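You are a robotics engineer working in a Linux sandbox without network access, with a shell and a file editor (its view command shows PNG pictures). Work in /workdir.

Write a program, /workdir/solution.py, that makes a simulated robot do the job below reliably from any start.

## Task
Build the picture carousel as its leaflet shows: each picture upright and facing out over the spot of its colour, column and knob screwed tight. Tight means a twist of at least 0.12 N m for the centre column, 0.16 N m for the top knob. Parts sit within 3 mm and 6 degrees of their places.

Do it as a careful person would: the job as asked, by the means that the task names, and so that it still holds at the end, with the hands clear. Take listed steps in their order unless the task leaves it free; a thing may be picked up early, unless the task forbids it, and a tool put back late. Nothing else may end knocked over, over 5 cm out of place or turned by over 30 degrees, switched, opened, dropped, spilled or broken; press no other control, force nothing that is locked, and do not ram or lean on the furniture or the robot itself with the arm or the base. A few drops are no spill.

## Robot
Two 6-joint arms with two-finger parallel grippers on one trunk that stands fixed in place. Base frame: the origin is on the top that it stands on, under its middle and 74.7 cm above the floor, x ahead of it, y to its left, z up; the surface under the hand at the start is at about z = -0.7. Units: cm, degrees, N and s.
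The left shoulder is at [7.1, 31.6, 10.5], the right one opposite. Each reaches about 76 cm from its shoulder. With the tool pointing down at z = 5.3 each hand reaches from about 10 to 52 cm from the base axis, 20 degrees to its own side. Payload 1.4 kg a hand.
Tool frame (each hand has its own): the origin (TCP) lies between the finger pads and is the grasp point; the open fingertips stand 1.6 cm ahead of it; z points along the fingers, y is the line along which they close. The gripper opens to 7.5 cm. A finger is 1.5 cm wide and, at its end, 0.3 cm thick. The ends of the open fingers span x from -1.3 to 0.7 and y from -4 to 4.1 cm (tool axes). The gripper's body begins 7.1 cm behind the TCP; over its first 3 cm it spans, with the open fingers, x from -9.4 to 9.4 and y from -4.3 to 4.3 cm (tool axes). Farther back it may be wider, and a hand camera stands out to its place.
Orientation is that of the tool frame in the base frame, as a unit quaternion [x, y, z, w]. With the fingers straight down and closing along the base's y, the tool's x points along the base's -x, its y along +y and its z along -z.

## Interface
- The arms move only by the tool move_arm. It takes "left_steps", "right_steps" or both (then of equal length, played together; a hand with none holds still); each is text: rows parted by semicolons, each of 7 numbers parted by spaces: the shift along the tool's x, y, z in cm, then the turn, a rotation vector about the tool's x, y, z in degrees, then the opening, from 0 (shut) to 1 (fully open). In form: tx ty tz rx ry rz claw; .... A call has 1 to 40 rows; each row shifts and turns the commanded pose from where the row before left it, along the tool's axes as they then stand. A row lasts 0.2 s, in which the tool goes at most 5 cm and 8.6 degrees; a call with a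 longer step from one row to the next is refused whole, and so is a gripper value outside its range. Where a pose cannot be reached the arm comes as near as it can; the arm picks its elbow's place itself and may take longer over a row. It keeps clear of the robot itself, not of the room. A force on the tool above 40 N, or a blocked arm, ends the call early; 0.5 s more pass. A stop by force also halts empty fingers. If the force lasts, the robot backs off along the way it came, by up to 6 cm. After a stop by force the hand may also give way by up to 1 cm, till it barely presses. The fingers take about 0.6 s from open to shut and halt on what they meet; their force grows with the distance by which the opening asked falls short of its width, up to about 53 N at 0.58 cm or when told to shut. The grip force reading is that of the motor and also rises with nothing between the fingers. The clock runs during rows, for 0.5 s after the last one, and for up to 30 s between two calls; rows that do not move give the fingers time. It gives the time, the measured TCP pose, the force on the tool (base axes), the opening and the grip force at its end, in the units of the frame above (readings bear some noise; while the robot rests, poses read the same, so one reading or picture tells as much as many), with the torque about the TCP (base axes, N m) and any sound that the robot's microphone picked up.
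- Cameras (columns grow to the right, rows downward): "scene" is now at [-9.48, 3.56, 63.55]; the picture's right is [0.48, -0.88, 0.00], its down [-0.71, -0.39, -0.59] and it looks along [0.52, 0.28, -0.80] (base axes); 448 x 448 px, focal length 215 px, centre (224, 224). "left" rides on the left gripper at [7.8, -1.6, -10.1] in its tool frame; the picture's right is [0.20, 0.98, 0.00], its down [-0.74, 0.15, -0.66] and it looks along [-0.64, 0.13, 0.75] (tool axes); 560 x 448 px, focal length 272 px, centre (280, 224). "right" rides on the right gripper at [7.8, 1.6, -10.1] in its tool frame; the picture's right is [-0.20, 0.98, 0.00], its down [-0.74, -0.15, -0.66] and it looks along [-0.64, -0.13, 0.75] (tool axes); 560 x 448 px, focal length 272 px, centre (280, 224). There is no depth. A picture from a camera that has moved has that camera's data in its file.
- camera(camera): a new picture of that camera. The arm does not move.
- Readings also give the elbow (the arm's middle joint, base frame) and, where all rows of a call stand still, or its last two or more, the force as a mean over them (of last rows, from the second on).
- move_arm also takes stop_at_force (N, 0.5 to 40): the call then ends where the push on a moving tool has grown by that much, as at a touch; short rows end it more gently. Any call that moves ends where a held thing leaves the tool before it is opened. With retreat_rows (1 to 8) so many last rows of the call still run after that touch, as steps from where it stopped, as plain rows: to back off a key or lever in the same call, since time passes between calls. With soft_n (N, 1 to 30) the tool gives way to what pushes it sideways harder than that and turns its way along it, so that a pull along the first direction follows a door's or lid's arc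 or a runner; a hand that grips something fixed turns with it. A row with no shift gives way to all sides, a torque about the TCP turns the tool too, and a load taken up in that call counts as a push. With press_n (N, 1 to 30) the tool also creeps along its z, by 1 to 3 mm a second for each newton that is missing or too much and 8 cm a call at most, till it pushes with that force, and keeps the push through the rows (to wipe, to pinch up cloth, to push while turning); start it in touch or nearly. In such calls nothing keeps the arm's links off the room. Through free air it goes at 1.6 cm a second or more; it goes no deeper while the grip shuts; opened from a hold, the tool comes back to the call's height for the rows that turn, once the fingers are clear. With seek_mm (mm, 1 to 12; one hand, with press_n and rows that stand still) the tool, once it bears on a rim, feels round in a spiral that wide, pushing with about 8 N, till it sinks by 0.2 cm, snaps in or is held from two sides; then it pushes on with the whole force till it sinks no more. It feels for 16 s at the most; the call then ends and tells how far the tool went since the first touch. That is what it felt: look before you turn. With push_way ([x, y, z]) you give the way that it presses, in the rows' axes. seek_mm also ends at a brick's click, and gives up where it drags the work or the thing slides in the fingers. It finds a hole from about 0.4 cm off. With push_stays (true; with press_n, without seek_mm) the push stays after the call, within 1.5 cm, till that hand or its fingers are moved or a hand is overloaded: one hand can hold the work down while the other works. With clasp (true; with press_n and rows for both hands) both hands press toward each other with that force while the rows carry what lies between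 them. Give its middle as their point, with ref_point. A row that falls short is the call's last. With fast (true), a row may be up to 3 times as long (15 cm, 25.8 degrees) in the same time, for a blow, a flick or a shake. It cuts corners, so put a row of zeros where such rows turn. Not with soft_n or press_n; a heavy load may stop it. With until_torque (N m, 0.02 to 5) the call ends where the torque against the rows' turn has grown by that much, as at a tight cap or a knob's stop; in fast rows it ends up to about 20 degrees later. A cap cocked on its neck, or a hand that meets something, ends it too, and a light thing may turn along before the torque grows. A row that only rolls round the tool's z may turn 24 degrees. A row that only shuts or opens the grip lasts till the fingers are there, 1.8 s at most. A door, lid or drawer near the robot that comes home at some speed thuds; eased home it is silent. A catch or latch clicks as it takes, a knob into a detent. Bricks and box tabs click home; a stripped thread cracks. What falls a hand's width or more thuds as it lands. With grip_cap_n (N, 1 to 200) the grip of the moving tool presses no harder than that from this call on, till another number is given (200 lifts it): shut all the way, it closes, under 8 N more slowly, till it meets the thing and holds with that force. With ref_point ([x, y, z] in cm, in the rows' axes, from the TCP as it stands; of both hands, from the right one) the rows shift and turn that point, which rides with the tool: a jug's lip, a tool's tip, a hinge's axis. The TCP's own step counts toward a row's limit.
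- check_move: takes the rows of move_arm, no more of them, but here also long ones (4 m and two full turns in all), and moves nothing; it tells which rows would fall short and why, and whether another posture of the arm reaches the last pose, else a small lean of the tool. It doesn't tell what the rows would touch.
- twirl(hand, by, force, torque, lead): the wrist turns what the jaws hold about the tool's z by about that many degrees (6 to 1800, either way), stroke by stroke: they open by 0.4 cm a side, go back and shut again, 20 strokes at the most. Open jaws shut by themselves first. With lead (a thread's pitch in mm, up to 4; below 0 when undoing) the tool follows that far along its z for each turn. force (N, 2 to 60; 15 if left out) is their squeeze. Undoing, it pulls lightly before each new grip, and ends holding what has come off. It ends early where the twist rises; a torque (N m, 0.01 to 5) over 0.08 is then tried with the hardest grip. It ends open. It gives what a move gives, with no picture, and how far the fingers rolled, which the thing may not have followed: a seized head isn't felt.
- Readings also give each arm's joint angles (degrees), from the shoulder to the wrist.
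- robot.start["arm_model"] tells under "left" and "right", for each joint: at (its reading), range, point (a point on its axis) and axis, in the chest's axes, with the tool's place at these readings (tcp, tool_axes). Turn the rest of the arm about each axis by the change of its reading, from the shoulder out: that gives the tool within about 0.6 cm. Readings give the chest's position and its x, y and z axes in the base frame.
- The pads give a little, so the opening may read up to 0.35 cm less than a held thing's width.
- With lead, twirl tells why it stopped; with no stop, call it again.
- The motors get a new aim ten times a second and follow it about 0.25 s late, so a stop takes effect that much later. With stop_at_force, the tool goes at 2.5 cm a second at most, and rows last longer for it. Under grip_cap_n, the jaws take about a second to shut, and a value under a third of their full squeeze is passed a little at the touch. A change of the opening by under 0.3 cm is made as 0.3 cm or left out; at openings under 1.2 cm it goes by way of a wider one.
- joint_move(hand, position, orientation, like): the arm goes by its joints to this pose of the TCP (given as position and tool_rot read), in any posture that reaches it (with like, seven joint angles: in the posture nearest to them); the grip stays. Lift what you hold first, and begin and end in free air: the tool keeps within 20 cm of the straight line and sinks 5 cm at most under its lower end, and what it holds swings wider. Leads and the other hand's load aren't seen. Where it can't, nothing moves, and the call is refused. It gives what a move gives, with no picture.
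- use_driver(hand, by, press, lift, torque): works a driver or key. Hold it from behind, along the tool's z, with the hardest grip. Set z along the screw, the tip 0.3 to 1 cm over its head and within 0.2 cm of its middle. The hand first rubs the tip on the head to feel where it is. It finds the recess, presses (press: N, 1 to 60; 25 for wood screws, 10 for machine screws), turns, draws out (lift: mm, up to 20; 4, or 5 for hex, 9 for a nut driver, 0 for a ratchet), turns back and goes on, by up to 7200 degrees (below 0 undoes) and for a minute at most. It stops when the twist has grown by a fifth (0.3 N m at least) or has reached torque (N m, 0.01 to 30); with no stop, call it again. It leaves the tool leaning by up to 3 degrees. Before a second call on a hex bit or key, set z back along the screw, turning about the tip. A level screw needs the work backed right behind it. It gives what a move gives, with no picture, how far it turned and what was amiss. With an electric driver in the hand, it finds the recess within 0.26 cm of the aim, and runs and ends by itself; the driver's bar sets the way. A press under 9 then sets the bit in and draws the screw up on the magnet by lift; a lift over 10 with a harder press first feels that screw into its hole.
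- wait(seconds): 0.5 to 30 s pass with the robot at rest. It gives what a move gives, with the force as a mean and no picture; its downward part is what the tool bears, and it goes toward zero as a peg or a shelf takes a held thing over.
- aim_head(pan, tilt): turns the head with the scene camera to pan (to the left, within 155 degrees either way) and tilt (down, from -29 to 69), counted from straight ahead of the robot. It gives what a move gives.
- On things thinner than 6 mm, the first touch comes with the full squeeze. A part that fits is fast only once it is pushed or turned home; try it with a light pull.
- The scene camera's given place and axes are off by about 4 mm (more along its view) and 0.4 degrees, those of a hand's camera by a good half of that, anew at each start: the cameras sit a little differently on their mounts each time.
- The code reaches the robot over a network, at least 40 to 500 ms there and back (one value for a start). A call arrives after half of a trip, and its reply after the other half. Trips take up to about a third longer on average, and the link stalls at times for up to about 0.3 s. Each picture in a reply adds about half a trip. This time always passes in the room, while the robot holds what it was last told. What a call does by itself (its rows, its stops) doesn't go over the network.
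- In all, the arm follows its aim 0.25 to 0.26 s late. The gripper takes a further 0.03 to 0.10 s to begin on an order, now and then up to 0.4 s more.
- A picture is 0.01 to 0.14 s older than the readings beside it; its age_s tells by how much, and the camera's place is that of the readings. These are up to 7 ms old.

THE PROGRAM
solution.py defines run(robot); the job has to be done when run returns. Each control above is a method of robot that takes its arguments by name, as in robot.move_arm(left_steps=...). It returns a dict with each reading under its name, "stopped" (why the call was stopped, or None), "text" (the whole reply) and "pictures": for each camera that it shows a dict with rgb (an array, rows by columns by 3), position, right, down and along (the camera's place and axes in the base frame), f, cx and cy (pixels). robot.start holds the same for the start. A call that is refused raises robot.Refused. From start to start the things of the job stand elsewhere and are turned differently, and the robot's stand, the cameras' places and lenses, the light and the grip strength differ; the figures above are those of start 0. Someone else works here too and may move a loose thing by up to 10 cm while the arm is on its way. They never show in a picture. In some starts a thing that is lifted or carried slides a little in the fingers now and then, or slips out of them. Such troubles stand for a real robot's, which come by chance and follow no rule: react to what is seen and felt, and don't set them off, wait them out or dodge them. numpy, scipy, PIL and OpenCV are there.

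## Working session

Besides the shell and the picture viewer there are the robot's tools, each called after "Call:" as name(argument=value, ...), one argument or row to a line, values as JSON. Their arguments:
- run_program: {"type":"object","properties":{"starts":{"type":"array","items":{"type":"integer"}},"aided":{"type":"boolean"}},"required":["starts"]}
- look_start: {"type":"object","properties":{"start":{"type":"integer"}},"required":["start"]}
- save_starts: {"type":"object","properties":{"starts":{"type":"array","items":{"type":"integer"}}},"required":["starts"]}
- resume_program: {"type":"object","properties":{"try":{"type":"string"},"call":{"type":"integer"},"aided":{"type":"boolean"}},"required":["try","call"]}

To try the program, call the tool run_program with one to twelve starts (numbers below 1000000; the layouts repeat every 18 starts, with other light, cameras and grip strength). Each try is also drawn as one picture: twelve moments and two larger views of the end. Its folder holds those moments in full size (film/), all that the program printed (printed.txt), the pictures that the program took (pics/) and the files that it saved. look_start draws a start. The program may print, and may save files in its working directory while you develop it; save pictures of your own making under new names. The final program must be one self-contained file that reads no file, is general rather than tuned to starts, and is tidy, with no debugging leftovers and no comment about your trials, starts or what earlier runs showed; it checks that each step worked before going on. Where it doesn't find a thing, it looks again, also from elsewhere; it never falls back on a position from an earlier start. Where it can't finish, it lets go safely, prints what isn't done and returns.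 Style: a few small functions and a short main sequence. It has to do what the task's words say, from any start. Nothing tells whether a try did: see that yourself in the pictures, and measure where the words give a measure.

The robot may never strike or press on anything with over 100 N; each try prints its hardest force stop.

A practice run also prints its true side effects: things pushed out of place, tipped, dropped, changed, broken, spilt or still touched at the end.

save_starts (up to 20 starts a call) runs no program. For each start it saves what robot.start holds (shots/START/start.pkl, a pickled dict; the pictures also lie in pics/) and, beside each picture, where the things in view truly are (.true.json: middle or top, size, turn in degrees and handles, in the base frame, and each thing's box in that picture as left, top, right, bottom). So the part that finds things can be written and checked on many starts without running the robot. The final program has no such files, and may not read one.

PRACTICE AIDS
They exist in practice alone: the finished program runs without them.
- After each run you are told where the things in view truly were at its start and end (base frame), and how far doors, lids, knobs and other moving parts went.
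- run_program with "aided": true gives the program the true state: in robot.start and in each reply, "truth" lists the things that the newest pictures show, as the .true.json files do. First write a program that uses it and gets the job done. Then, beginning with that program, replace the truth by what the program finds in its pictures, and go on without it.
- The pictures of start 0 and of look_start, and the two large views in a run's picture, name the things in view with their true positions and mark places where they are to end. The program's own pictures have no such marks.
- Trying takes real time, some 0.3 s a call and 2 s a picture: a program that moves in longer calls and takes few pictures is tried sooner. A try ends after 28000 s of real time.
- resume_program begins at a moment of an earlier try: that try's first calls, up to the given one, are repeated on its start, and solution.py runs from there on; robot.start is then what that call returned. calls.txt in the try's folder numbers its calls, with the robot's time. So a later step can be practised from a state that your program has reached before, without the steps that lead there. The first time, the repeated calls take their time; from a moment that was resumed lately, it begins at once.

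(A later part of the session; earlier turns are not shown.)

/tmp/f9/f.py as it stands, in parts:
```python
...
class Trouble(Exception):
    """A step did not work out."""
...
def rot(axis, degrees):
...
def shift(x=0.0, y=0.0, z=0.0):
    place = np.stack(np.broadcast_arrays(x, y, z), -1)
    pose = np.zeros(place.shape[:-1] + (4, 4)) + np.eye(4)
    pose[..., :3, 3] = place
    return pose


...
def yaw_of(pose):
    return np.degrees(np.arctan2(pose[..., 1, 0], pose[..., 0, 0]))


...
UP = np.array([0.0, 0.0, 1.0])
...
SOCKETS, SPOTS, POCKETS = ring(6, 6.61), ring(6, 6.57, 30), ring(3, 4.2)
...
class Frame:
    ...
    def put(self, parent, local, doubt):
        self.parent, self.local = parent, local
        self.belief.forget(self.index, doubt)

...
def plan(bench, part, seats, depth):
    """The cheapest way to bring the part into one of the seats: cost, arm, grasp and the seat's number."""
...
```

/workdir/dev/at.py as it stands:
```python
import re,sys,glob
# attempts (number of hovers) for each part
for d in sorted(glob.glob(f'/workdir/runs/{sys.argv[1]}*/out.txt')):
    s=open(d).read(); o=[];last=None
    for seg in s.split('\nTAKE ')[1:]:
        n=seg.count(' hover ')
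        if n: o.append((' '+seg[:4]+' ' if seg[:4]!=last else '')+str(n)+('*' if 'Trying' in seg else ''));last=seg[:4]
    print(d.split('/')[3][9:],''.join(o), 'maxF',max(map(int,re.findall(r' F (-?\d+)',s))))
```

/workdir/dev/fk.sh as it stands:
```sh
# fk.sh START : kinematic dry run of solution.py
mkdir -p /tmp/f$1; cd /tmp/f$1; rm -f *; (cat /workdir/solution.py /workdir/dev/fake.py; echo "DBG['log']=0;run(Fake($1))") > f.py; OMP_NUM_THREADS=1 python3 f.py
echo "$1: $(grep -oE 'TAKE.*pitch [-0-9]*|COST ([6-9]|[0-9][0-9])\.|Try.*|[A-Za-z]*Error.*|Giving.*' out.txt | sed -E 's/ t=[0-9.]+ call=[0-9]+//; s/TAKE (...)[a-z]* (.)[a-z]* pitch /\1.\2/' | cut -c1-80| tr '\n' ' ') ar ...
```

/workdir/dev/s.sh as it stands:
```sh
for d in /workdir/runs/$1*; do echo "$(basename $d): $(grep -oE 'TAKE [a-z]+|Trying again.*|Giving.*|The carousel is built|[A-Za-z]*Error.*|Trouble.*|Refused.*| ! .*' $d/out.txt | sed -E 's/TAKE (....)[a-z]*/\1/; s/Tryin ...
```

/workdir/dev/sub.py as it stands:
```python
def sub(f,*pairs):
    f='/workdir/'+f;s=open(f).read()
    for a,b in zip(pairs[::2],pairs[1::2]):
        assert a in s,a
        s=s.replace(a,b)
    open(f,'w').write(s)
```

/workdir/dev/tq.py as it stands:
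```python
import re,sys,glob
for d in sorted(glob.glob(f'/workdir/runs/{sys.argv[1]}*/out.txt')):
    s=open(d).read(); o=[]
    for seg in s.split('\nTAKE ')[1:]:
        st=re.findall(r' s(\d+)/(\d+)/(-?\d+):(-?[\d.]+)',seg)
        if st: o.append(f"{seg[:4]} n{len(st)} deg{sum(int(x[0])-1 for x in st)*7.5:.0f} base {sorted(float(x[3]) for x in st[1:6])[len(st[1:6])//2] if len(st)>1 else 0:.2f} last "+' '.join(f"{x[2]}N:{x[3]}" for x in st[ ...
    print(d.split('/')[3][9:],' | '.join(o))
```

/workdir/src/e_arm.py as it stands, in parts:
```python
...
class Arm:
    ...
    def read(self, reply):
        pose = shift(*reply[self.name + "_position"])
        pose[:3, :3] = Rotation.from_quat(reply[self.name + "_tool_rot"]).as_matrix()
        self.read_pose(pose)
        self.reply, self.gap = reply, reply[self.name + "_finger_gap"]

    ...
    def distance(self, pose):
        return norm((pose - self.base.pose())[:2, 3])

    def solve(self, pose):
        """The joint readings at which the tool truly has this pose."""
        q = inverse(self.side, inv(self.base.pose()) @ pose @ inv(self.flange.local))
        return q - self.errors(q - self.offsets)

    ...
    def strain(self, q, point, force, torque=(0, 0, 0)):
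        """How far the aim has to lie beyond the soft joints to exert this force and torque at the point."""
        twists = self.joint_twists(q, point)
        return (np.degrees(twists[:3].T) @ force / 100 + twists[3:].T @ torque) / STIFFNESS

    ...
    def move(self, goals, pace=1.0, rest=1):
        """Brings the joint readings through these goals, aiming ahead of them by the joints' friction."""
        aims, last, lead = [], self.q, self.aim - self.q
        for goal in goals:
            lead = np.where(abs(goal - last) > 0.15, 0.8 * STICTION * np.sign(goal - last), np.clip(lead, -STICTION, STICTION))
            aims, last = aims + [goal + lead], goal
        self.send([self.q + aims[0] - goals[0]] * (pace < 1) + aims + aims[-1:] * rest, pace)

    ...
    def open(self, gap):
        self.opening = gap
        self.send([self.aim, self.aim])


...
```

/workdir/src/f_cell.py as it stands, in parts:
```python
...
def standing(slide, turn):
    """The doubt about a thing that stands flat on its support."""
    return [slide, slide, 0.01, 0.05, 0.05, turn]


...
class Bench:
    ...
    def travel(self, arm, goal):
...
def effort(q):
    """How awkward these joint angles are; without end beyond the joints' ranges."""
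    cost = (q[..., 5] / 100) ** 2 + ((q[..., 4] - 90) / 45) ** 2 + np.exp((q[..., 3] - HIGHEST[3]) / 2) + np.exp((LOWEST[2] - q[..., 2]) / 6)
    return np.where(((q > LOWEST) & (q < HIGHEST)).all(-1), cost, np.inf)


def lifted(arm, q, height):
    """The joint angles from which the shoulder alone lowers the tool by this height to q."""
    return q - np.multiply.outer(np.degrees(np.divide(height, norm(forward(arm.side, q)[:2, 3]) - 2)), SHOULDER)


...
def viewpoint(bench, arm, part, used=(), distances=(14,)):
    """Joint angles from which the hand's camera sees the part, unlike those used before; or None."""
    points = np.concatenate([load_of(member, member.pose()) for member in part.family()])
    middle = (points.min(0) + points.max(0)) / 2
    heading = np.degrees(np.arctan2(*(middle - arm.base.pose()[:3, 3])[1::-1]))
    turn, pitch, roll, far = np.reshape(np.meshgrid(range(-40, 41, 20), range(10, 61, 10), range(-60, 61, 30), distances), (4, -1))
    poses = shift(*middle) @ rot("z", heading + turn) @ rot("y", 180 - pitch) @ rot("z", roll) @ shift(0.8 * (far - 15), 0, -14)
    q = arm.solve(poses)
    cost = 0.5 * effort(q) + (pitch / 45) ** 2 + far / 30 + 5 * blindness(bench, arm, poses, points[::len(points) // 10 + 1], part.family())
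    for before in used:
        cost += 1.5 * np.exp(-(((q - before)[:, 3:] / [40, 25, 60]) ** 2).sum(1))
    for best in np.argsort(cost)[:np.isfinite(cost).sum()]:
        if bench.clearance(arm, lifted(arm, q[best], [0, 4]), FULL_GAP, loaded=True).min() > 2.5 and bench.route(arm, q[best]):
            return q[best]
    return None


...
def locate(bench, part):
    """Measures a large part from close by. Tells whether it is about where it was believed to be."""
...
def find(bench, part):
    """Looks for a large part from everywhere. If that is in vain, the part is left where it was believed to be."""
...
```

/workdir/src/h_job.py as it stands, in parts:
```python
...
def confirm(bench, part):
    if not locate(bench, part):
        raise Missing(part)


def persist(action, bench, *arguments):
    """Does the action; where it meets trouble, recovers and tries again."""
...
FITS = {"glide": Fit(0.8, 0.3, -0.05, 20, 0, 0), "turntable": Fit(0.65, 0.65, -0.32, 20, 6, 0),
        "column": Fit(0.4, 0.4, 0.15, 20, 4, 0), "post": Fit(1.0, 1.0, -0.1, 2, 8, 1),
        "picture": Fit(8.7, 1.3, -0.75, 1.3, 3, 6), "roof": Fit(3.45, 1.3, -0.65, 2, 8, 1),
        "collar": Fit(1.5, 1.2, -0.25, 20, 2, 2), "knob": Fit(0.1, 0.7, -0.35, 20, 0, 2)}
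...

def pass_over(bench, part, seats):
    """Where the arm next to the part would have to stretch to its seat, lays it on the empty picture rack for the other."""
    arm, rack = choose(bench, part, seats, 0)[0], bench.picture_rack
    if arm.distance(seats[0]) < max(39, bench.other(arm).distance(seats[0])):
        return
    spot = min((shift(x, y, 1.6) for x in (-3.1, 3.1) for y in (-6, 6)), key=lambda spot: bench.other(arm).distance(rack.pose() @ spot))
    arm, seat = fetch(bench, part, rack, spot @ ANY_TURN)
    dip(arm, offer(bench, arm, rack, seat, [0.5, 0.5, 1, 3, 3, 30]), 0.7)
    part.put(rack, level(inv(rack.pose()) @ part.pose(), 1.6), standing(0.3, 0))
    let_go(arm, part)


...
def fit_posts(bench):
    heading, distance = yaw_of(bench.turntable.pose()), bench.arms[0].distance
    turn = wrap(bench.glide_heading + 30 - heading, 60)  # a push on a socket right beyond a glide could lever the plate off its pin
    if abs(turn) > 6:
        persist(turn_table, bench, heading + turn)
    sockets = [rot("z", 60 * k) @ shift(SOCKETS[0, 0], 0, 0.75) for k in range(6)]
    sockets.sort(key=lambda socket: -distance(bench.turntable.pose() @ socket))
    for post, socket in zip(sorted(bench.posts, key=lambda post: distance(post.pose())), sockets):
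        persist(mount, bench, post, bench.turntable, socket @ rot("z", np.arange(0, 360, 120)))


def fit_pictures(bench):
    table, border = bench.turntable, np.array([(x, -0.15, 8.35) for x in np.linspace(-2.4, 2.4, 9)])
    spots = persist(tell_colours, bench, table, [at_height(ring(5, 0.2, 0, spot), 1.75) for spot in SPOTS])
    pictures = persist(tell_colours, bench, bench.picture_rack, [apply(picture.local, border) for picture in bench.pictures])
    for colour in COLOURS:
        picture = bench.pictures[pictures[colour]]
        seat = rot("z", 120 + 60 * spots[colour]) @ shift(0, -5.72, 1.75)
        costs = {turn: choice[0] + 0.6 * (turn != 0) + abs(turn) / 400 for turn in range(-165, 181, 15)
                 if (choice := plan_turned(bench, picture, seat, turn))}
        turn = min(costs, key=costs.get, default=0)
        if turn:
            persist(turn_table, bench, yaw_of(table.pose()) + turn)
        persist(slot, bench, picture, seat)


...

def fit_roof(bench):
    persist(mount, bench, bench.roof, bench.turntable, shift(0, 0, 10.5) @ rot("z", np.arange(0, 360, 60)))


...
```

```bash
cd /workdir/dev; python3 - <<'E'
from sub import sub
s=open('../src/h_job.py').read()
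a=s.index('        costs = {turn: choice[0]'); b=s.index('def fit_roof')
sub('src/h_job.py',s[a:b],'''        present(bench, picture, seat[None], range(-165, 181, 15))
        persist(slot, bench, picture, seat)


''','''        persist(mount, bench, post, bench.turntable, socket @ rot("z", np.arange(0, 360, 120)))
''','''        seats = socket @ rot("z", np.arange(0, 360, 120))
        present(bench, post, seats, range(-120, 181, 60))
        persist(mount, bench, post, bench.turntable, seats)
''','''def pass_over(''','''def present(bench, part, seats, turns):
    """Gives the turntable that one of these turns which makes it easiest to bring the part into its seat."""
    table, pose, costs = bench.turntable, bench.turntable.local, {}
    for turn in turns:
        table.local = pose @ rot("z", turn)
        if choice := plan(bench, part, table.pose() @ seats, FITS[part.name].depth):
            costs[turn] = choice[0] + 0.6 * (turn != 0) + abs(turn) / 400
    table.local = pose
    if turn := min(costs, key=costs.get, default=0):
        persist(turn_table, bench, yaw_of(pose) + turn)


def draw_near(bench, plate):
    """While the plate lies too far off to be taken, drags it nearer with the fingertips at one of its holes."""
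    arm = min(bench.arms, key=lambda arm: arm.distance(plate.pose()))
    for force in (5, 7, 9):
        if arm.distance(plate.pose()) < 62:
            return
        confirm(bench, plate)
        hole = min(plate.pose() @ shift(*SOCKETS.T, 0.6), key=arm.distance)
        track = shift(*hole[:3, 3]) @ rot("z", arm.bearing(hole[:3, 3])) @ shift(np.arange(0.8, -25, -2))
        way = arm.solve(track @ rot("y", 128) @ rot("z", -35 * arm.side) @ shift(-0.7, 0, -1.55))
        if np.isinf(effort(way)).any():
            raise Trouble(f"the {plate.name} is out of reach")
        arm.opening = 0
        bench.travel(arm, lifted(arm, way[0], 3))
        arm.move([q + arm.strain(q, pose[:3, 3], -force * UP) for q, pose in zip(way, track)], 0.2)
        arm.in_step = False
        arm.move([lifted(arm, arm.q, 6)], 0.4)
        plate.put(None, track[-1] @ inv(track[0]) @ plate.pose(), standing(3, 15))
        if not locate(bench, plate):
            find(bench, plate)


def pass_over(''',
'''def fit_roof(bench):
''','''def fit_roof(bench):
    persist(draw_near, bench, bench.roof)
''')
sub('src/e_arm.py','''    def solve(self, pose):''','''    def bearing(self, point):
        return np.degrees(np.arctan2(*(point - self.base.pose()[:3, 3])[1::-1]))

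    def solve(self, pose):''')
sub('src/f_cell.py','''    heading = np.degrees(np.arctan2(*(middle - arm.base.pose()[:3, 3])[1::-1]))
''','','rot("z", heading + turn) @ rot("y", 180 - pitch) @ rot("z", roll)','rot("z", arm.bearing(middle) + turn) @ rot("y", 180 - pitch) @ rot("z", roll)')
E
cd ..; sed -i 's/\btrack = shift(\*hole/trail = shift(*hole/; s/arm.solve(track @ rot/arm.solve(trail @ rot/; s/zip(way, track)\]/zip(way, trail)]/; s/track\[-1\] @ inv(track\[0\])/trail[-1] @ inv(trail[0])/' src/h_job.py; sh dev/go.sh e13 -; (sh dev/fk.sh 14 & sh dev/fk.sh 9; wait);  grep -E "TAKE|COST|Try" /tmp/f9/out.txt | sed -E 's/ t=[0-9.]+ call=[0-9]+//' | cut -c1-100 | paste - - | sed -n '5,18p'
```

```text
14: gli.r10 gli.r10 gli.r5 tur.r10 col.l35 pos.r20 col.r10 pos.r15 pos.l25 col.r10 pos.r10 pos.r25 col.r10 pos.r20 col.r5 pic.r20 col.r10 pic.r20 col.r5 pic.r20 col.r10 pic.r20 col.r10 pic.r20 col.r5 pic.r20 roo.r20 col.r15 kno.r15  arcs  s 7 s 13 s 7 s 2 s 17
9: gli.l10 gli.l10 gli.l10 tur.l10 col.l55 col.l15 col.l15 pos.l40 col.l15 pos.l50 pos.l50 col.l15 col.l15 pos.l55 col.l15 col.l15 pos.l55 col.l15 pos.l65 col.l15 pic.l22 col.l15 pic.l22 col.l15 pic.l22 col.l15 pic.l22 col.l15 pic.l22 col.l15 pic.l22 roo.l20 col.l20 kno.l25  arcs  s 11 s 19 s 8 s 1 s 15
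COST 3.7	TAKE column left pitch 55 [-15, 59, 47, 20, 104, 10]
COST 0.1	TAKE column left pitch 15 [3, 33, 63, 70, 94, 15]
COST 0.4	TAKE column left pitch 15 [3, 34, 60, 75, 101, 45]
COST 2.0	TAKE post left pitch 40 [-6, 53, 41, 47, 81, -12]
COST 0.4	TAKE column left pitch 15 [3, 33, 62, 72, 98, 30]
COST 3.3	TAKE post left pitch 50 [-10, 52, 48, 31, 75, -13]
COST 3.0	TAKE post left pitch 50 [-3, 52, 49, 29, 81, -8]
COST 0.8	TAKE column left pitch 15 [3, 36, 58, 79, 103, 60]
COST 0.8	TAKE column left pitch 15 [3, 36, 58, 79, 103, 60]
COST 3.9	TAKE post left pitch 55 [-7, 59, 39, 27, 77, -9]
COST 0.6	TAKE column left pitch 15 [3, 36, 58, 79, 103, 60]
COST 0.4	TAKE column left pitch 15 [3, 34, 60, 75, 101, 45]
COST 4.2	TAKE post left pitch 55 [-14, 62, 32, 32, 72, -14]
COST 0.6	TAKE column left pitch 15 [3, 36, 58, 79, 77, -59]
```

Call:
run_program(
  starts=[27,45,63,81,99,153,162,166,173,174,177,194],
  aided=true,
)

```text
start 27: the program ran to its end; ended at 291 s after 184 calls; force stops 0; side effects: none; picture: runs/039_start27/film.png
truly, at the start (base frame, cm): carousel foot middle [49.2, 28.6, 1.2], turned 44.0 degrees; nylon glide middle [49.1, 10.6, 0.6], turned 44.0 degrees; nylon glide middle [46.5, 8.1, 0.6], turned 44.0 degrees; turntable middle [36.5, 43.7, 1.9], turned 148.0 degrees; grooved post middle [68.9, 37.9, 5.5], turned -99.0 degrees; grooved post middle [65.8, 34.2, 5.5], turned -99.0 degrees; grooved post middle [75.6, 38.6, 5.5], turned -99.0 degrees; grooved post middle [72.6, 34.9, 5.5], turned -99.0 degrees; grooved post middle [69.5, 31.1, 5.5], turned -99.0 degrees; small red picture middle [30.6, 11.9, 4.4], turned -129.0 degrees; small yellow picture middle [31.4, 22.6, 4.4], turned -129.0 degrees; small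 green picture middle [41.0, 14.8, 4.4], turned -129.0 degrees; small blue picture middle [25.8, 15.8, 4.4], turned -129.0 degrees; small orange picture middle [35.4, 8.0, 4.4], turned -129.0 degrees; small purple picture middle [36.2, 18.7, 4.4], turned -129.0 degrees; carousel roof middle [65.9, 72.7, 0.6], turned 50.0 degrees
truly, at the end (base frame, cm): turntable middle [49.3, 28.6, 4.2], turned 120.0 degrees; grooved post middle [71.9, 41.6, 5.5], turned -99.0 degrees; grooved post middle [68.9, 37.9, 5.5], turned -99.0 degrees; grooved post middle [65.8, 34.2, 5.5], turned -99.0 degrees; grooved post middle [75.6, 38.6, 5.5], turned -99.0 degrees; grooved post middle [72.6, 34.9, 5.5], turned -99.0 degrees; grooved post middle [69.5, 31.1, 5.5], turned -99.0 degrees; small red picture middle [30.6, 11.9, 4.4], turned -129.0 degrees; small yellow picture middle [31.4, 22.6, 4.4], turned -129.0 degrees; small green picture middle [41.0, 14.8, 4.4], turned -129.0 degrees; small blue picture middle [25.8, 15.8, 4.4], turned -129.0 degrees; small orange picture middle [35.4, 8.0, 4.4], turned -129.0 degrees; small purple picture middle [36.2, 18.7, 4.4], turned -129.0 degrees; carousel roof middle [65.9, 72.7, 0.6], turned 50.0 degrees; centre column middle [69.6, 52.2, 4.9], turned -104.0 degrees; top knob middle [38.0, 0.1, 1.1], turned -136.0 degrees

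start 45: the program ran to its end; ended at 1497 s after 821 calls; force stops 0; side effects: none; picture: runs/039_start45/film.png
truly, at the start (base frame, cm): carousel foot middle [42.9, 20.9, 0.5], turned 44.0 degrees; nylon glide middle [37.5, -2.1, 0.0], turned 44.0 degrees; turntable middle [30.2, 35.9, 1.3], turned 148.0 degrees; grooved post middle [65.6, 33.9, 4.8], turned -99.0 degrees; grooved post middle [62.5, 30.2, 4.8], turned -99.0 degrees; grooved post middle [59.5, 26.5, 4.8], turned -99.0 degrees; grooved post middle [69.3, 30.8, 4.8], turned -99.0 degrees; grooved post middle [66.2, 27.1, 4.8], turned -99.0 degrees; grooved post middle [63.2, 23.4, 4.8], turned -99.0 degrees; small red picture middle [24.2, 4.2, 3.8], turned -129.0 degrees; small yellow picture middle [25.0, 14.9, 3.8], turned -129.0 degrees; small green picture middle [34.6, 7.0, 3.8], turned -129.0 degrees; small blue picture middle [19.5, 8.1, 3.8], turned -129.0 degrees; small orange picture middle [29.0, 0.2, 3.8], turned -129.0 degrees; small purple picture middle [29.8, 11.0, 3.8], turned -129.0 degrees; carousel roof middle [59.5, 65.0, 0.0], turned 50.0 degrees
truly, at the end (base frame, cm): turntable middle [42.9, 20.9, 3.6], turned -87.0 degrees; grooved post middle [48.5, 24.5, 7.3], turned 153.0 degrees; grooved post middle [48.8, 17.9, 7.3], turned -147.0 degrees; grooved post middle [43.2, 14.3, 7.3], turned 152.0 degrees; grooved post middle [42.6, 27.5, 7.3], turned 93.0 degrees; grooved post middle [37.1, 24.0, 7.3], turned 154.0 degrees; grooved post middle [37.4, 17.4, 7.3], turned -146.0 degrees; small red picture middle [46.1, 16.1, 7.4], turned 33.0 degrees; small yellow picture middle [48.7, 21.2, 7.4], turned 93.0 degrees; small green picture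 middle [45.5, 26.0, 7.4], turned 152.0 degrees; small orange picture middle [37.3, 20.7, 7.4], turned -88.0 degrees; small purple picture middle [40.3, 15.9, 7.4], turned -28.0 degrees; carousel roof middle [59.5, 65.0, 0.0], turned 50.0 degrees; brass collar middle [34.8, -4.7, -0.1], turned 44.0 degrees; centre column middle [42.9, 20.9, 10.1], turned 3.0 degrees; top knob middle [31.7, -7.7, 0.5], turned -136.0 degrees

start 63: the program ran to its end; ended at 582 s after 318 calls; force stops 0; side effects: none; picture: runs/039_start63/film.png
truly, at the start (base frame, cm): carousel foot middle [49.2, 28.6, 1.0], turned 44.0 degrees; nylon glide middle [49.1, 10.6, 0.5], turned 44.0 degrees; nylon glide middle [46.5, 8.1, 0.5], turned 44.0 degrees; turntable middle [36.5, 43.7, 1.8], turned 148.0 degrees; grooved post middle [68.9, 37.9, 5.3], turned -99.0 degrees; grooved post middle [65.8, 34.2, 5.3], turned -99.0 degrees; grooved post middle [75.6, 38.6, 5.3], turned -99.0 degrees; grooved post middle [72.6, 34.9, 5.3], turned -99.0 degrees; grooved post middle [69.5, 31.1, 5.3], turned -99.0 degrees; small red picture middle [30.6, 11.9, 4.2], turned -129.0 degrees; small yellow picture middle [31.4, 22.6, 4.2], turned -129.0 degrees; small green picture middle [41.0, 14.8, 4.2], turned -129.0 degrees; small blue picture middle [25.8, 15.8, 4.2], turned -129.0 degrees; small orange picture middle [35.4, 8.0, 4.2], turned -129.0 degrees; small purple picture middle [36.2, 18.7, 4.2], turned -129.0 degrees; carousel roof middle [65.9, 72.7, 0.4], turned 50.0 degrees
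truly, at the end (base frame, cm): turntable middle [47.6, 25.8, 4.3], turned 121.0 degrees; grooved post middle [71.9, 41.6, 5.3], turned -99.0 degrees; grooved post middle [68.9, 37.9, 5.3], turned -99.0 degrees; grooved post middle [65.8, 34.2, 5.3], turned -99.0 degrees; grooved post middle [75.6, 38.6, 5.3], turned -99.0 degrees; grooved post middle [72.6, 34.9, 5.3], turned -99.0 degrees; grooved post middle [69.5, 31.1, 5.3], turned -99.0 degrees; small red picture middle [30.6, 11.9, 4.2], turned -129.0 degrees; small yellow picture middle [31.4, 22.6, 4.2], turned -129.0 degrees; small green picture middle [41.0, 14.8, 4.2], turned -129.0 degrees; small blue picture middle [25.8, 15.8, 4.2], turned -129.0 degrees; small orange picture middle [35.4, 8.0, 4.2], turned -129.0 degrees; small purple picture middle [36.2, 18.7, 4.2], turned -129.0 degrees; carousel roof middle [65.9, 72.7, 0.4], turned 50.0 degrees; brass collar middle [41.1, 3.0, 0.4], turned 44.0 degrees; centre column middle [46.8, 25.0, 11.2], turned 110.0 degrees

start 81: the program ran to its end; ended at 569 s after 302 calls; force stops 0; side effects: none; picture: runs/039_start81/film.png
truly, at the start (base frame, cm): carousel foot middle [49.2, 28.6, 1.4], turned 44.0 degrees; nylon glide middle [49.1, 10.6, 0.9], turned 44.0 degrees; nylon glide middle [46.5, 8.1, 0.9], turned 44.0 degrees; turntable middle [36.5, 43.7, 2.2], turned 148.0 degrees; grooved post middle [68.9, 37.9, 5.7], turned -99.0 degrees; grooved post middle [65.8, 34.2, 5.7], turned -99.0 degrees; grooved post middle [75.6, 38.6, 5.7], turned -99.0 degrees; grooved post middle [72.6, 34.9, 5.7], turned -99.0 degrees; grooved post middle [69.5, 31.1, 5.7], turned -99.0 degrees; small red picture middle [30.6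, 11.9, 4.6], turned -129.0 degrees; small yellow picture middle [31.4, 22.6, 4.6], turned -129.0 degrees; small green picture middle [41.0, 14.8, 4.6], turned -129.0 degrees; small blue picture middle [25.8, 15.8, 4.6], turned -129.0 degrees; small orange picture middle [35.4, 8.0, 4.6], turned -129.0 degrees; small purple picture middle [36.2, 18.7, 4.6], turned -129.0 degrees; carousel roof middle [65.9, 72.7, 0.8], turned 50.0 degrees
truly, at the end (base frame, cm): turntable middle [47.2, 24.5, 4.4], turned 132.0 degrees; grooved post middle [71.9, 41.6, 5.7], turned -99.0 degrees; grooved post middle [68.9, 37.9, 5.7], turned -99.0 degrees; grooved post middle [65.8, 34.2, 5.7], turned -99.0 degrees; grooved post middle [75.6, 38.6, 5.7], turned -99.0 degrees; grooved post middle [72.6, 34.9, 5.7], turned -99.0 degrees; grooved post middle [69.5, 31.1, 5.7], turned -99.0 degrees; small red picture middle [30.6, 11.9, 4.6], turned -129.0 degrees; small yellow picture middle [31.4, 22.6, 4.6], turned -129.0 degrees; small green picture middle [41.0, 14.8, 4.6], turned -129.0 degrees; small blue picture middle [25.8, 15.8, 4.6], turned -129.0 degrees; small orange picture middle [35.4, 8.0, 4.6], turned -129.0 degrees; small purple picture middle [36.2, 18.7, 4.6], turned -129.0 degrees; carousel roof middle [65.9, 72.7, 0.8], turned 50.0 degrees; centre column middle [46.4, 23.6, 11.4], turned 169.0 degrees; top knob middle [38.0, 0.1, 1.3], turned -136.0 degrees

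start 99: the program ran to its end; ended at 605 s after 357 calls; force stops 0; side effects: none; picture: runs/039_start99/film.png
truly, at the start (base frame, cm): carousel foot middle [49.2, 28.6, 1.0], turned 44.0 degrees; nylon glide middle [49.1, 10.6, 0.5], turned 44.0 degrees; nylon glide middle [46.5, 8.1, 0.5], turned 44.0 degrees; turntable middle [36.5, 43.7, 1.8], turned 148.0 degrees; grooved post middle [71.9, 41.6, 5.3], turned -99.0 degrees; grooved post middle [68.9, 37.9, 5.3], turned -99.0 degrees; grooved post middle [65.8, 34.2, 5.3], turned -99.0 degrees; grooved post middle [75.6, 38.6, 5.3], turned -99.0 degrees; grooved post middle [72.6, 34.9, 5.3], turned -99.0 degrees; grooved post middle [69.5, 31.1, 5.3], turned -99.0 degrees; small red picture middle [30.6, 11.9, 4.3], turned -129.0 degrees; small yellow picture middle [31.4, 22.6, 4.3], turned -129.0 degrees; small green picture middle [41.0, 14.8, 4.3], turned -129.0 degrees; small blue picture middle [25.8, 15.8, 4.3], turned -129.0 degrees; small orange picture middle [35.4, 8.0, 4.3], turned -129.0 degrees; small purple picture middle [36.2, 18.7, 4.3], turned -129.0 degrees
truly, at the end (base frame, cm): turntable middle [48.0, 25.8, 4.3], turned 127.0 degrees; grooved post middle [71.9, 41.6, 5.3], turned -99.0 degrees; grooved post middle [68.9, 37.9, 5.3], turned -99.0 degrees; grooved post middle [65.8, 34.2, 5.3], turned -100.0 degrees; grooved post middle [75.6, 38.6, 5.3], turned -99.0 degrees; grooved post middle [72.6, 34.9, 5.3], turned -99.0 degrees; grooved post middle [69.5, 31.1, 5.3], turned -99.0 degrees; small red picture middle [30.6, 11.9, 4.3], turned -129.0 degrees; small yellow picture middle [31.4, 22.6, 4.3], turned -129.0 degrees; small green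 picture middle [41.0, 14.8, 4.3], turned -129.0 degrees; small blue picture middle [25.8, 15.8, 4.3], turned -129.0 degrees; small orange picture middle [35.4, 8.0, 4.3], turned -129.0 degrees; small purple picture middle [36.2, 18.7, 4.3], turned -129.0 degrees; carousel roof middle [65.9, 72.7, 0.5], turned 50.0 degrees; brass collar middle [41.1, 3.0, 0.4], turned 44.0 degrees; centre column middle [47.3, 24.9, 11.3], turned 175.0 degrees

start 153: the program ran to its end; ended at 768 s after 369 calls; force stops 0; side effects: none; picture: runs/039_start153/film.png
truly, at the start (base frame, cm): carousel foot middle [49.2, 28.6, 0.8], turned 44.0 degrees; nylon glide middle [49.1, 10.6, 0.3], turned 44.0 degrees; nylon glide middle [46.5, 8.1, 0.3], turned 44.0 degrees; turntable middle [36.5, 43.7, 1.6], turned 148.0 degrees; grooved post middle [68.9, 37.9, 5.1], turned -99.0 degrees; grooved post middle [65.8, 34.2, 5.1], turned -99.0 degrees; grooved post middle [75.6, 38.6, 5.1], turned -99.0 degrees; grooved post middle [72.6, 34.9, 5.1], turned -99.0 degrees; grooved post middle [69.5, 31.1, 5.1], turned -99.0 degrees; small red picture middle [30.6, 11.9, 4.1], turned -129.0 degrees; small yellow picture middle [31.4, 22.6, 4.1], turned -129.0 degrees; small green picture middle [41.0, 14.8, 4.1], turned -129.0 degrees; small blue picture middle [25.8, 15.8, 4.1], turned -129.0 degrees; small orange picture middle [35.4, 8.0, 4.1], turned -129.0 degrees; small purple picture middle [36.2, 18.7, 4.1], turned -129.0 degrees; carousel roof middle [65.9, 72.7, 0.3], turned 50.0 degrees
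truly, at the end (base frame, cm): turntable middle [47.2, 25.1, 4.0], turned 102.0 degrees; grooved post middle [71.9, 41.6, 5.1], turned -99.0 degrees; grooved post middle [68.9, 37.9, 5.1], turned -99.0 degrees; grooved post middle [65.8, 34.2, 5.1], turned -99.0 degrees; grooved post middle [75.6, 38.6, 5.1], turned -99.0 degrees; grooved post middle [72.6, 34.9, 5.1], turned -99.0 degrees; grooved post middle [69.5, 31.1, 5.1], turned -99.0 degrees; small red picture middle [30.6, 11.9, 4.1], turned -129.0 degrees; small yellow picture middle [31.4, 22.6, 4.1], turned -129.0 degrees; small green picture middle [41.0, 14.8, 4.1], turned -129.0 degrees; small blue picture middle [25.8, 15.8, 4.1], turned -129.0 degrees; small orange picture middle [35.4, 8.0, 4.1], turned -129.0 degrees; small purple picture middle [36.2, 18.7, 4.1], turned -129.0 degrees; carousel roof middle [65.9, 72.7, 0.3], turned 50.0 degrees; brass collar middle [41.1, 3.0, 0.2], turned 44.0 degrees; centre column middle [46.4, 24.3, 10.8], turned 118.0 degrees

start 162: the program ran to its end; ended at 1755 s after 925 calls; force stops 0; side effects: none; picture: runs/039_start162/film.png
truly, at the start (base frame, cm): carousel foot middle [24.4, 12.1, 0.6], turned 128.0 degrees; turntable middle [25.5, 34.0, 1.4], turned -18.0 degrees; grooved post middle [46.2, 37.8, 4.9], turned -63.0 degrees; grooved post middle [46.0, 33.0, 4.9], turned -63.0 degrees; grooved post middle [45.7, 28.2, 4.9], turned -63.0 degrees; grooved post middle [51.0, 37.5, 4.9], turned -63.0 degrees; grooved post middle [50.8, 32.7, 4.9], turned -63.0 degrees; grooved post middle [50.5, 27.9, 4.9], turned -63.0 degrees; small red picture middle [30.3, -10.6, 3.8], turned -93.0 degrees; small yellow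 picture middle [24.6, -1.4, 3.8], turned -93.0 degrees; small green picture middle [37.0, -2.2, 3.8], turned -93.0 degrees; small blue picture middle [24.1, -10.2, 3.8], turned -93.0 degrees; small orange picture middle [36.5, -10.9, 3.8], turned -93.0 degrees; small purple picture middle [30.8, -1.8, 3.8], turned -93.0 degrees; carousel roof middle [23.9, 55.6, 0.0], turned -70.0 degrees; brass collar middle [45.0, -2.3, 0.0], turned 91.0 degrees
truly, at the end (base frame, cm): turntable middle [24.5, 12.1, 3.7], turned 158.0 degrees; grooved post middle [25.4, 5.6, 7.4], turned 158.0 degrees; grooved post middle [18.3, 14.6, 7.4], turned 158.0 degrees; grooved post middle [19.3, 8.0, 7.4], turned 98.0 degrees; grooved post middle [29.7, 16.1, 7.4], turned 158.0 degrees; grooved post middle [30.6, 9.6, 7.4], turned -142.0 degrees; grooved post middle [23.6, 18.6, 7.4], turned 98.0 degrees; small red picture middle [18.8, 11.3, 7.5], turned -82.0 degrees; small yellow picture middle [22.3, 6.8, 7.5], turned -22.0 degrees; small orange picture middle [26.6, 17.4, 7.5], turned 158.0 degrees; carousel roof middle [24.5, 12.1, 12.9], turned 98.0 degrees; brass collar middle [24.5, 12.0, 14.2], turned 7.0 degrees; top knob middle [24.5, 12.1, 15.7], turned -103.0 degrees

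start 166: the program ran to its end; ended at 1673 s after 953 calls; force stops 0; side effects: none; picture: runs/039_start166/film.png
truly, at the start (base frame, cm): carousel foot middle [27.7, 29.6, 1.3], turned 92.0 degrees; turntable middle [19.8, 51.2, 2.0], turned -16.0 degrees; grooved post middle [44.3, 55.8, 5.6], turned -63.0 degrees; grooved post middle [44.1, 51.0, 5.6], turned -63.0 degrees; grooved post middle [43.8, 46.2, 5.6], turned -63.0 degrees; grooved post middle [49.1, 55.5, 5.6], turned -63.0 degrees; grooved post middle [48.9, 50.7, 5.6], turned -63.0 degrees; grooved post middle [48.6, 45.9, 5.6], turned -63.0 degrees; small red picture middle [28.6, 7.4, 4.5], turned -93.0 degrees; small yellow picture middle [22.9, 16.5, 4.5], turned -93.0 degrees; small green picture middle [35.2, 15.8, 4.5], turned -93.0 degrees; small blue picture middle [22.4, 7.7, 4.5], turned -93.0 degrees; small orange picture middle [34.8, 7.0, 4.5], turned -93.0 degrees; small purple picture middle [29.1, 16.1, 4.5], turned -93.0 degrees; carousel roof middle [14.7, 73.6, 0.7], turned -101.0 degrees; centre column middle [51.4, 61.1, 5.0], turned -95.0 degrees
truly, at the end (base frame, cm): turntable middle [27.7, 29.7, 4.3], turned -164.0 degrees; grooved post middle [26.1, 23.3, 8.0], turned -104.0 degrees; grooved post middle [34.1, 31.4, 8.0], turned -104.0 degrees; grooved post middle [21.4, 27.9, 8.0], turned -165.0 degrees; grooved post middle [23.0, 34.3, 8.0], turned -104.0 degrees; grooved post middle [29.4, 36.0, 8.0], turned -44.0 degrees; small red picture middle [23.7, 25.6, 8.2], turned -44.0 degrees; small orange picture middle [26.2, 35.1, 8.2], turned -165.0 degrees; small purple picture middle [22.2, 31.1, 8.2], turned -104.0 degrees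; carousel roof middle [27.7, 29.6, 13.5], turned 76.0 degrees; brass collar middle [27.7, 29.6, 14.9], turned 22.0 degrees; top knob middle [27.7, 29.7, 16.3], turned -83.0 degrees

start 173: the program ran to its end; ended at 1839 s after 927 calls; force stops 0; side effects: none; picture: runs/039_start173/film.png
truly, at the start (base frame, cm): carousel foot middle [33.2, 38.9, 1.3], turned 100.0 degrees; turntable middle [12.8, 53.4, 2.1], turned 122.0 degrees; grooved post middle [41.9, 63.0, 5.6], turned -58.0 degrees; grooved post middle [42.1, 58.2, 5.6], turned -58.0 degrees; grooved post middle [42.2, 53.4, 5.6], turned -58.0 degrees; grooved post middle [46.7, 63.2, 5.6], turned -58.0 degrees; grooved post middle [46.9, 58.4, 5.6], turned -58.0 degrees; grooved post middle [47.0, 53.6, 5.6], turned -58.0 degrees; small red picture middle [30.6, 13.4, 4.5], turned -88.0 degrees; small yellow picture middle [24.1, 21.9, 4.5], turned -88.0 degrees; small green picture middle [36.5, 22.4, 4.5], turned -88.0 degrees; small blue picture middle [24.4, 13.1, 4.5], turned -88.0 degrees; small orange picture middle [36.8, 13.6, 4.5], turned -88.0 degrees; small purple picture middle [30.3, 22.2, 4.5], turned -88.0 degrees; carousel roof middle [16.9, 77.5, 0.7], turned -93.0 degrees; centre column middle [46.8, 70.1, 5.0], turned -120.0 degrees
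truly, at the end (base frame, cm): turntable middle [33.2, 39.0, 4.3], turned -138.0 degrees; grooved post middle [26.9, 41.1, 8.0], turned 161.0 degrees; grooved post middle [28.3, 34.6, 8.0], turned -138.0 degrees; grooved post middle [34.5, 32.5, 8.0], turned 162.0 degrees; grooved post middle [31.9, 45.4, 8.0], turned -139.0 degrees; grooved post middle [38.1, 43.4, 8.0], turned 161.0 degrees; small red picture middle [31.4, 33.6, 8.2], turned -18.0 degrees; small orange picture middle [29.4, 43.3, 8.2], turned -139.0 degrees; small purple picture middle [27.6, 37.9, 8.2], turned -78.0 degrees; carousel roof middle [33.2, 39.0, 13.6], turned 102.0 degrees; brass collar middle [33.2, 38.9, 14.9], turned 45.0 degrees; top knob middle [33.2, 39.0, 16.4], turned -71.0 degrees

start 174: the simulator could not run this start; take another

start 177: the program ran to its end; ended at 1775 s after 1000 calls; force stops 0; side effects: none; picture: runs/039_start177/film.png
truly, at the start (base frame, cm): carousel foot middle [16.0, 11.7, 0.6], turned -99.0 degrees; turntable middle [25.6, 30.6, 1.4], turned -98.0 degrees; grooved post middle [39.3, 34.5, 4.9], turned -62.0 degrees; grooved post middle [39.1, 29.7, 4.9], turned -62.0 degrees; grooved post middle [39.0, 24.9, 4.9], turned -62.0 degrees; grooved post middle [44.1, 34.4, 4.9], turned -62.0 degrees; grooved post middle [43.9, 29.6, 4.9], turned -62.0 degrees; grooved post middle [43.8, 24.8, 4.9], turned -62.0 degrees; small red picture middle [24.5, -14.2, 3.8], turned -92.0 degrees; small yellow picture middle [18.6, -5.2, 3.8], turned -92.0 degrees; small green picture middle [31.0, -5.6, 3.8], turned -92.0 degrees; small blue picture middle [18.3, -14.0, 3.8], turned -92.0 degrees; small orange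 picture middle [30.7, -14.4, 3.8], turned -92.0 degrees; small purple picture middle [24.8, -5.4, 3.8], turned -92.0 degrees; carousel roof middle [12.3, 52.9, 0.0], turned -114.0 degrees; brass collar middle [40.2, -9.6, 0.0], turned 90.0 degrees
truly, at the end (base frame, cm): turntable middle [16.0, 11.7, 3.6], turned 140.0 degrees; grooved post middle [21.1, 7.5, 7.4], turned -159.0 degrees; grooved post middle [14.9, 5.2, 7.4], turned 140.0 degrees; grooved post middle [9.9, 9.5, 7.4], turned -160.0 degrees; grooved post middle [17.2, 18.2, 7.4], turned -160.0 degrees; grooved post middle [11.0, 16.0, 7.4], turned 140.0 degrees; grooved post middle [22.2, 14.0, 7.4], turned -99.0 degrees; small red picture middle [10.4, 12.8, 7.5], turned -99.0 degrees; small yellow picture middle [12.5, 7.4, 7.5], turned -40.0 degrees; carousel roof middle [16.0, 11.7, 12.9], turned 21.0 degrees; brass collar middle [16.0, 11.7, 14.2], turned -10.0 degrees; top knob middle [16.0, 11.8, 15.7], turned -104.0 degrees

start 194: the program ran to its end; ended at 1957 s after 1116 calls; force stops 0; side effects: none; picture: runs/039_start194/film.png
truly, at the start (base frame, cm): carousel foot middle [22.2, -20.5, 1.1], turned -7.0 degrees; nylon glide middle [47.1, -31.0, 0.5], turned 86.0 degrees; nylon glide middle [46.8, -34.6, 0.5], turned 86.0 degrees; nylon glide middle [46.5, -38.2, 0.5], turned 86.0 degrees; turntable middle [22.1, -0.3, 1.8], turned -90.0 degrees; grooved post middle [42.0, 6.1, 5.4], turned -55.0 degrees; grooved post middle [42.3, 1.4, 5.4], turned -55.0 degrees; grooved post middle [42.7, -3.4, 5.4], turned -55.0 degrees; grooved post middle [46.7, 6.5, 5.4], turned -55.0 degrees; grooved post middle [47.1, 1.7, 5.4], turned -55.0 degrees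; grooved post middle [47.5, -3.0, 5.4], turned -55.0 degrees; small red picture middle [32.9, -44.0, 4.3], turned -85.0 degrees; small yellow picture middle [26.0, -35.7, 4.3], turned -85.0 degrees; small green picture middle [38.3, -34.7, 4.3], turned -85.0 degrees; small orange picture middle [39.0, -43.5, 4.3], turned -85.0 degrees; small purple picture middle [32.1, -35.2, 4.3], turned -85.0 degrees
truly, at the end (base frame, cm): turntable middle [22.3, -20.5, 4.1], turned -60.0 degrees; grooved post middle [25.5, -14.7, 7.8], turned 60.0 degrees; grooved post middle [28.9, -20.4, 7.8], turned 0.0 degrees; grooved post middle [25.6, -26.2, 7.8], turned -59.0 degrees; grooved post middle [18.9, -14.8, 7.8], turned 1.0 degrees; grooved post middle [15.7, -20.6, 7.8], turned -60.0 degrees; grooved post middle [19.0, -26.3, 7.8], turned -119.0 degrees; small red picture middle [27.2, -23.3, 8.0], turned 60.0 degrees; small yellow picture middle [27.2, -17.6, 8.0], turned 120.0 degrees; small green picture middle [22.3, -14.8, 8.0], turned -180.0 degrees; small blue picture middle [17.4, -17.7, 8.0], turned -119.0 degrees; small orange picture middle [17.4, -23.4, 8.0], turned -60.0 degrees; small purple picture middle [22.4, -26.3, 8.0], turned 1.0 degrees; carousel roof middle [22.2, -20.4, 13.4], turned -180.0 degrees; centre column middle [22.3, -20.5, 10.7], turned -50.0 degrees; top knob middle [22.3, -20.5, 16.2], turned 16.0 degrees
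```

```bash
cd /workdir; sh dev/s.sh 039 | sed -E 's/colu pict/cP/g' | cut -c1-520; python3 dev/at.py 039; python3 dev/tq.py 039 | cut -c1-200
```

```text
039_start153: 3 glid turn colu ~ column is not where it was. colu ~ column is not where it was. colu ~ left hand could not be lined up. colu ~ column is not where it was. colu Giving up, since the column is not where it was. Not done: column, posts, pictures, roof, collar, knob. 
039_start162: 3 glid turn 2 colu 6 post cP cP cP cP cP cP roof coll knob The carousel is built 
039_start166: 3 glid turn 2 colu 6 post cP cP cP cP cP cP roof coll knob The carousel is built 
039_start173: 3 glid turn 2 colu 6 post cP cP cP cP cP cP roof coll knob The carousel is built 
039_start177: ! move_arm left hand out of reach, approached as far as the arm can: row 5 (row 5: the arm would meet the rob ! move_arm left hand out of reach, approached as far as the arm can: row 12 (row 12: joint 4 at its end (1 is ! move_arm left hand out of reach, approached as far as the arm can: row 8 (row 8: the arm would meet the rob 3 glid turn 2 colu 6 post cP cP cP cP cP cP roof coll 2 knob The carousel is built 
039_start194: 3 glid turn 2 colu post colu 2 post colu 2 post colu post cP cP cP cP cP cP roof coll knob The carousel is built 
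039_start27: 3 glid turn 4 ~ column is out of reach. Giving up, since the column is out of reach. Not done: column, posts, pictures, roof, collar, knob. 
039_start45: 3 glid turn 2 colu 2 post colu post 2 colu 3 post pict cP cP cP cP cP 4 ~ roof is out of reach. Giving up, since the roof is out of reach. Not done: roof, collar, knob. 
039_start63: 3 glid turn colu ~ column is not where it was. colu ~ column is not where it was. colu ~ column is not where it was. colu ~ turntable is not where it was. colu Giving up, since the column is not where it was. Not done: column, posts, pictures, roof, collar, knob. 
039_start81: 3 glid turn colu ~ column is not where it was. colu ~ column is not where it was. colu ~ turntable is not where it was. colu ~ column is not where it was. colu Giving up, since the turntable is not where it was. Not done: column, posts, pictures, roof, collar, knob. 
039_start99: 3 glid turn ~ column is not where it was. colu ~ column is not where it was. colu ~ column is not where it was. colu ~ column is not where it was. colu ~ column is not where it was. colu Giving up, since the column is not where it was. Not done: column, posts, pictures, roof, collar, knob. 
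153  glid 112 turn 1 colu 2* maxF 6
162  glid 131 turn 1 colu 2 post 111111 pict 131112 roof 1 coll 1 knob 1 maxF 8
166  glid 111 turn 1 colu 2 post 111111 pict 114111 roof 1 coll 1 knob 1 maxF 10
173  glid 111 turn 1 colu 2 post 111111 pict 112321 roof 1 coll 1 knob 3 maxF 8
177  glid 111 turn 1 colu 2 post 111111 pict 131151 roof 1 coll 2 knob 11 maxF 9
194  glid 111 turn 1 colu 2 post 111111 pict 111111 roof 1 coll 1 knob 1 maxF 8
27  glid 111 turn 1* maxF 5
45  glid 111 turn 1 colu 2 post 111212 pict 111111* maxF 8
63  glid 111 turn 1 colu 2* maxF 4
81  glid 111 turn 1 colu 2* maxF 6
99  glid 111 turn 1* colu 2* maxF 5
153 colu n4 deg480 base 0.09 last 22N:0.09 22N:0.09 25N:0.03 
162 colu n7 deg1462 base 0.08 last 22N:0.08 22N:0.09 22N:0.27  | knob n13 deg1912 base 0.09 last 24N:0.07 24N:0.1 24N:0.34 T
166 colu n9 deg1538 base 0.03 last 18N:0.05 18N:0.04 18N:0.22  | knob n15 deg1928 base 0.04 last 23N:0.06 23N:0.21 24N:0.3 T
173 colu n9 deg1545 base 0.09 last 22N:0.07 21N:0.08 21N:0.29  | knob n17 deg2160 base 0.07 last 23N:0.05 23N:0.18 26N:0.35 FFT
177 colu n7 deg1470 base 0.03 last 26N:0.09 27N:0.03 24N:0.28  | knob n15 deg1830 base 0.04 last 22N:0.04 22N:0.18 24N:0.33 T
194 colu n17 deg1485 base 0.10 last 23N:0.09 23N:0.09 22N:0.29  | knob n21 deg1898 base 0.03 last 23N:0.03 26N:0.05 26N:0.29 T
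27 
45 colu n12 deg1568 base 0.06 last 23N:0.04 22N:0.2 24N:0.32 
63 colu n2 deg218 base 0.12 last 3N:0.06 23N:0.12 
81 colu n1 deg82 base 0.00 last 3N:0.02 
99 colu n1 deg75 base 0.00 last 3N:0.06 
```

```bash
cd /workdir; awk '/TAKE column/{f=1} f' runs/039_start63/out.txt | head -32 | cut -c1-330; tail -n 12 runs/039_start45/out.txt | cut -c1-200
```

```text
TAKE column t=252.3 call=154 left pitch 50 [-16, 66, 30, 34, 104, 10]
  #52 column 0.68  m4.0 m1.4 m1.4 m0.9 m1.3
  #53 column 0.68  m1.1 m0.9 m1.0 m0.5
  #54 column 0.64  m0.5
  #55 column 0.81  pad 5.69 (.00 -.11) gap 2.11
  #56 column 0.80 
  #57 turntable 0.80 (.2 .0 .1 -.0 -.1 .1), column 0.69 
  #58 turntable 0.79 , column 0.71  m4.8 m1.1 m0.2
  #59 turntable 0.76 , column 0.71  m0.4
   hover (.13 .01 1.19) (1 -1 0) F 1 dip (.10 -.03 -.06) (-0 0 0) F 4 (.56 .43 -.06) (.56 .43 -.06) TOUCH
  #60 turntable 0.74 , column 0.74  m5.6 m2.0 m0.4
  #61 turntable 0.75 , column 0.73  m0.8
   hover (-.02 .09 1.03) (1 -1 1) F 1 dip (-.03 -.04 -.38) (-1 1 1) F 1 (-.03 -.04 -.38) (-.03 -.04 -.38) feel (-.03 -.04 -.38) (-1 1 1) F 1 (-.03 -.04 -.38)
   press (-.06 -.09 -.40) (-1 1 1) F 3 (-.06 -.09 -.00) s12/3/3:0.06 MOVED turntable (-1.0 -1.3 .5) 3 tilt 10 MOVED turntable (.2 3.9 -.1) -90 tilt 9 s19/26/23:0.12 MOVED turntable (-1.1 -5.0 -.1) 87 tilt 8 MOVED turntable (.3 -.3 .0) 3 tilt 8
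  #62 turntable 0.23 NO Trying again, since the column is not where it was.

  #63 picture rack 0.66 (-.3 -.5 .9 -.0 .1 -.4), turntable 0.44 (-2.0 -2.9 .9 .1 .1 1.9), roof 0.66 (.1 .2 -.3 -.0 -.0 .2), post rack 0.63 (.4 .9 -.7 .0 .0 .9), tray 0.79 (-.3 -.6 .8 -.0 -.1 -.3)
  #64 column 0.28 NO 
  #65 column 0.19 NO 
  #66 column 0.61 (17.0 2.0 .1 .0 -.2 -49.1)
TAKE column t=372.1 call=219 left pitch 40 [0, 45, 51, 43, 95, 4]
  #67 turntable 0.45 (.1 -.0 -.0 .0 -.1 4.9), column 0.51 (.0 -.0 .0 .1 .1 3.0) m12.1 m1.2 m0.8 m0.6
  #68 turntable 0.45 , column 0.47  m0.7
  #69 turntable 0.43 , column 0.43  pad 5.59 (.04 -.09) gap 0.0Trying again, since the column is not where it was.

  #70 picture rack 0.66 (-.3 -.4 .8 -.0 .1 -.0), turntable 0.48 (-.6 -.1 .5 .1 .0 -3.2), roof 0.66 (.3 .3 -.3 .0 -.0 .1), post rack 0.62 (.5 .9 -.7 .0 .0 -.2), tray 0.79 (-.3 -.4 .7 -.0 -.0 -.2)
  #71 column 0.66 (-3.1 3.4 .1 .0 .1 -5.5)
TAKE column t=406.0 call=237 left pitch 40 [-5, 43, 53, 42, 91, -1]
  #72 turntable 0.51 (-.1 .1 .2 .2 -.3 1.0), column 0.51  m2.9 m1.2 m0.8 m2.3 m0.8
  #73 turntable 0.55 (-2.4 3.9 .2 -.1 -.3 -13.9), column 0.56  m7.3 m1.5 m0.1
  #74 turntable 0.60 (2.5 -.7 -.0 -.0 .0 8.0), column 0.56  m12.7 m0.6
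  #75 turntable 0.58 , column 0.59  m0.8

  #219 picture rack 0.73 (.2 .1 -.2 .0 -.1 .4), turntable 0.59 , roof 0.70 (-.1 -.2 .3 .1 -.1 -.7), post rack 0.73 (-.2 -.3 .4 .0 -.0 -.8), tray 0.82 (-.3 -.6 1.0 -.1 -.1 -.4)
  #220 roof 0.88 Trying again, since the roof is out of reach.

  #221 picture rack 0.73 (.1 .1 -.3 .0 -.0 -.0), turntable 0.59 , roof 0.70 , post rack 0.72 (-.2 -.3 .3 .0 -.0 -.3), tray 0.82 (-.5 -.4 .9 -.0 -.0 -.2)
  #222 roof 0.88 Trying again, since the roof is out of reach.

  #223 picture rack 0.79 , turntable 0.59 , roof 0.69 (-.1 -.1 .2 .1 -.0 -.3), post rack 0.72 (-.2 -.3 .3 .0 -.0 -.1), tray 0.82 (-.4 -.4 .9 -.0 -.1 .0)
  #224 roof 0.89 Trying again, since the roof is out of reach.

  #225 picture rack 0.80 , turntable 0.59 , roof 0.69 (-.1 -.1 .2 .1 -.0 -.3), post rack 0.72 (-.3 -.5 .5 .0 -.0 -.1), tray 0.83 (-.5 -.3 .9 -.0 -.1 -.1)
  #226 roof 0.88 Giving up, since the roof is out of reach. Not done: roof, collar, knob.
```

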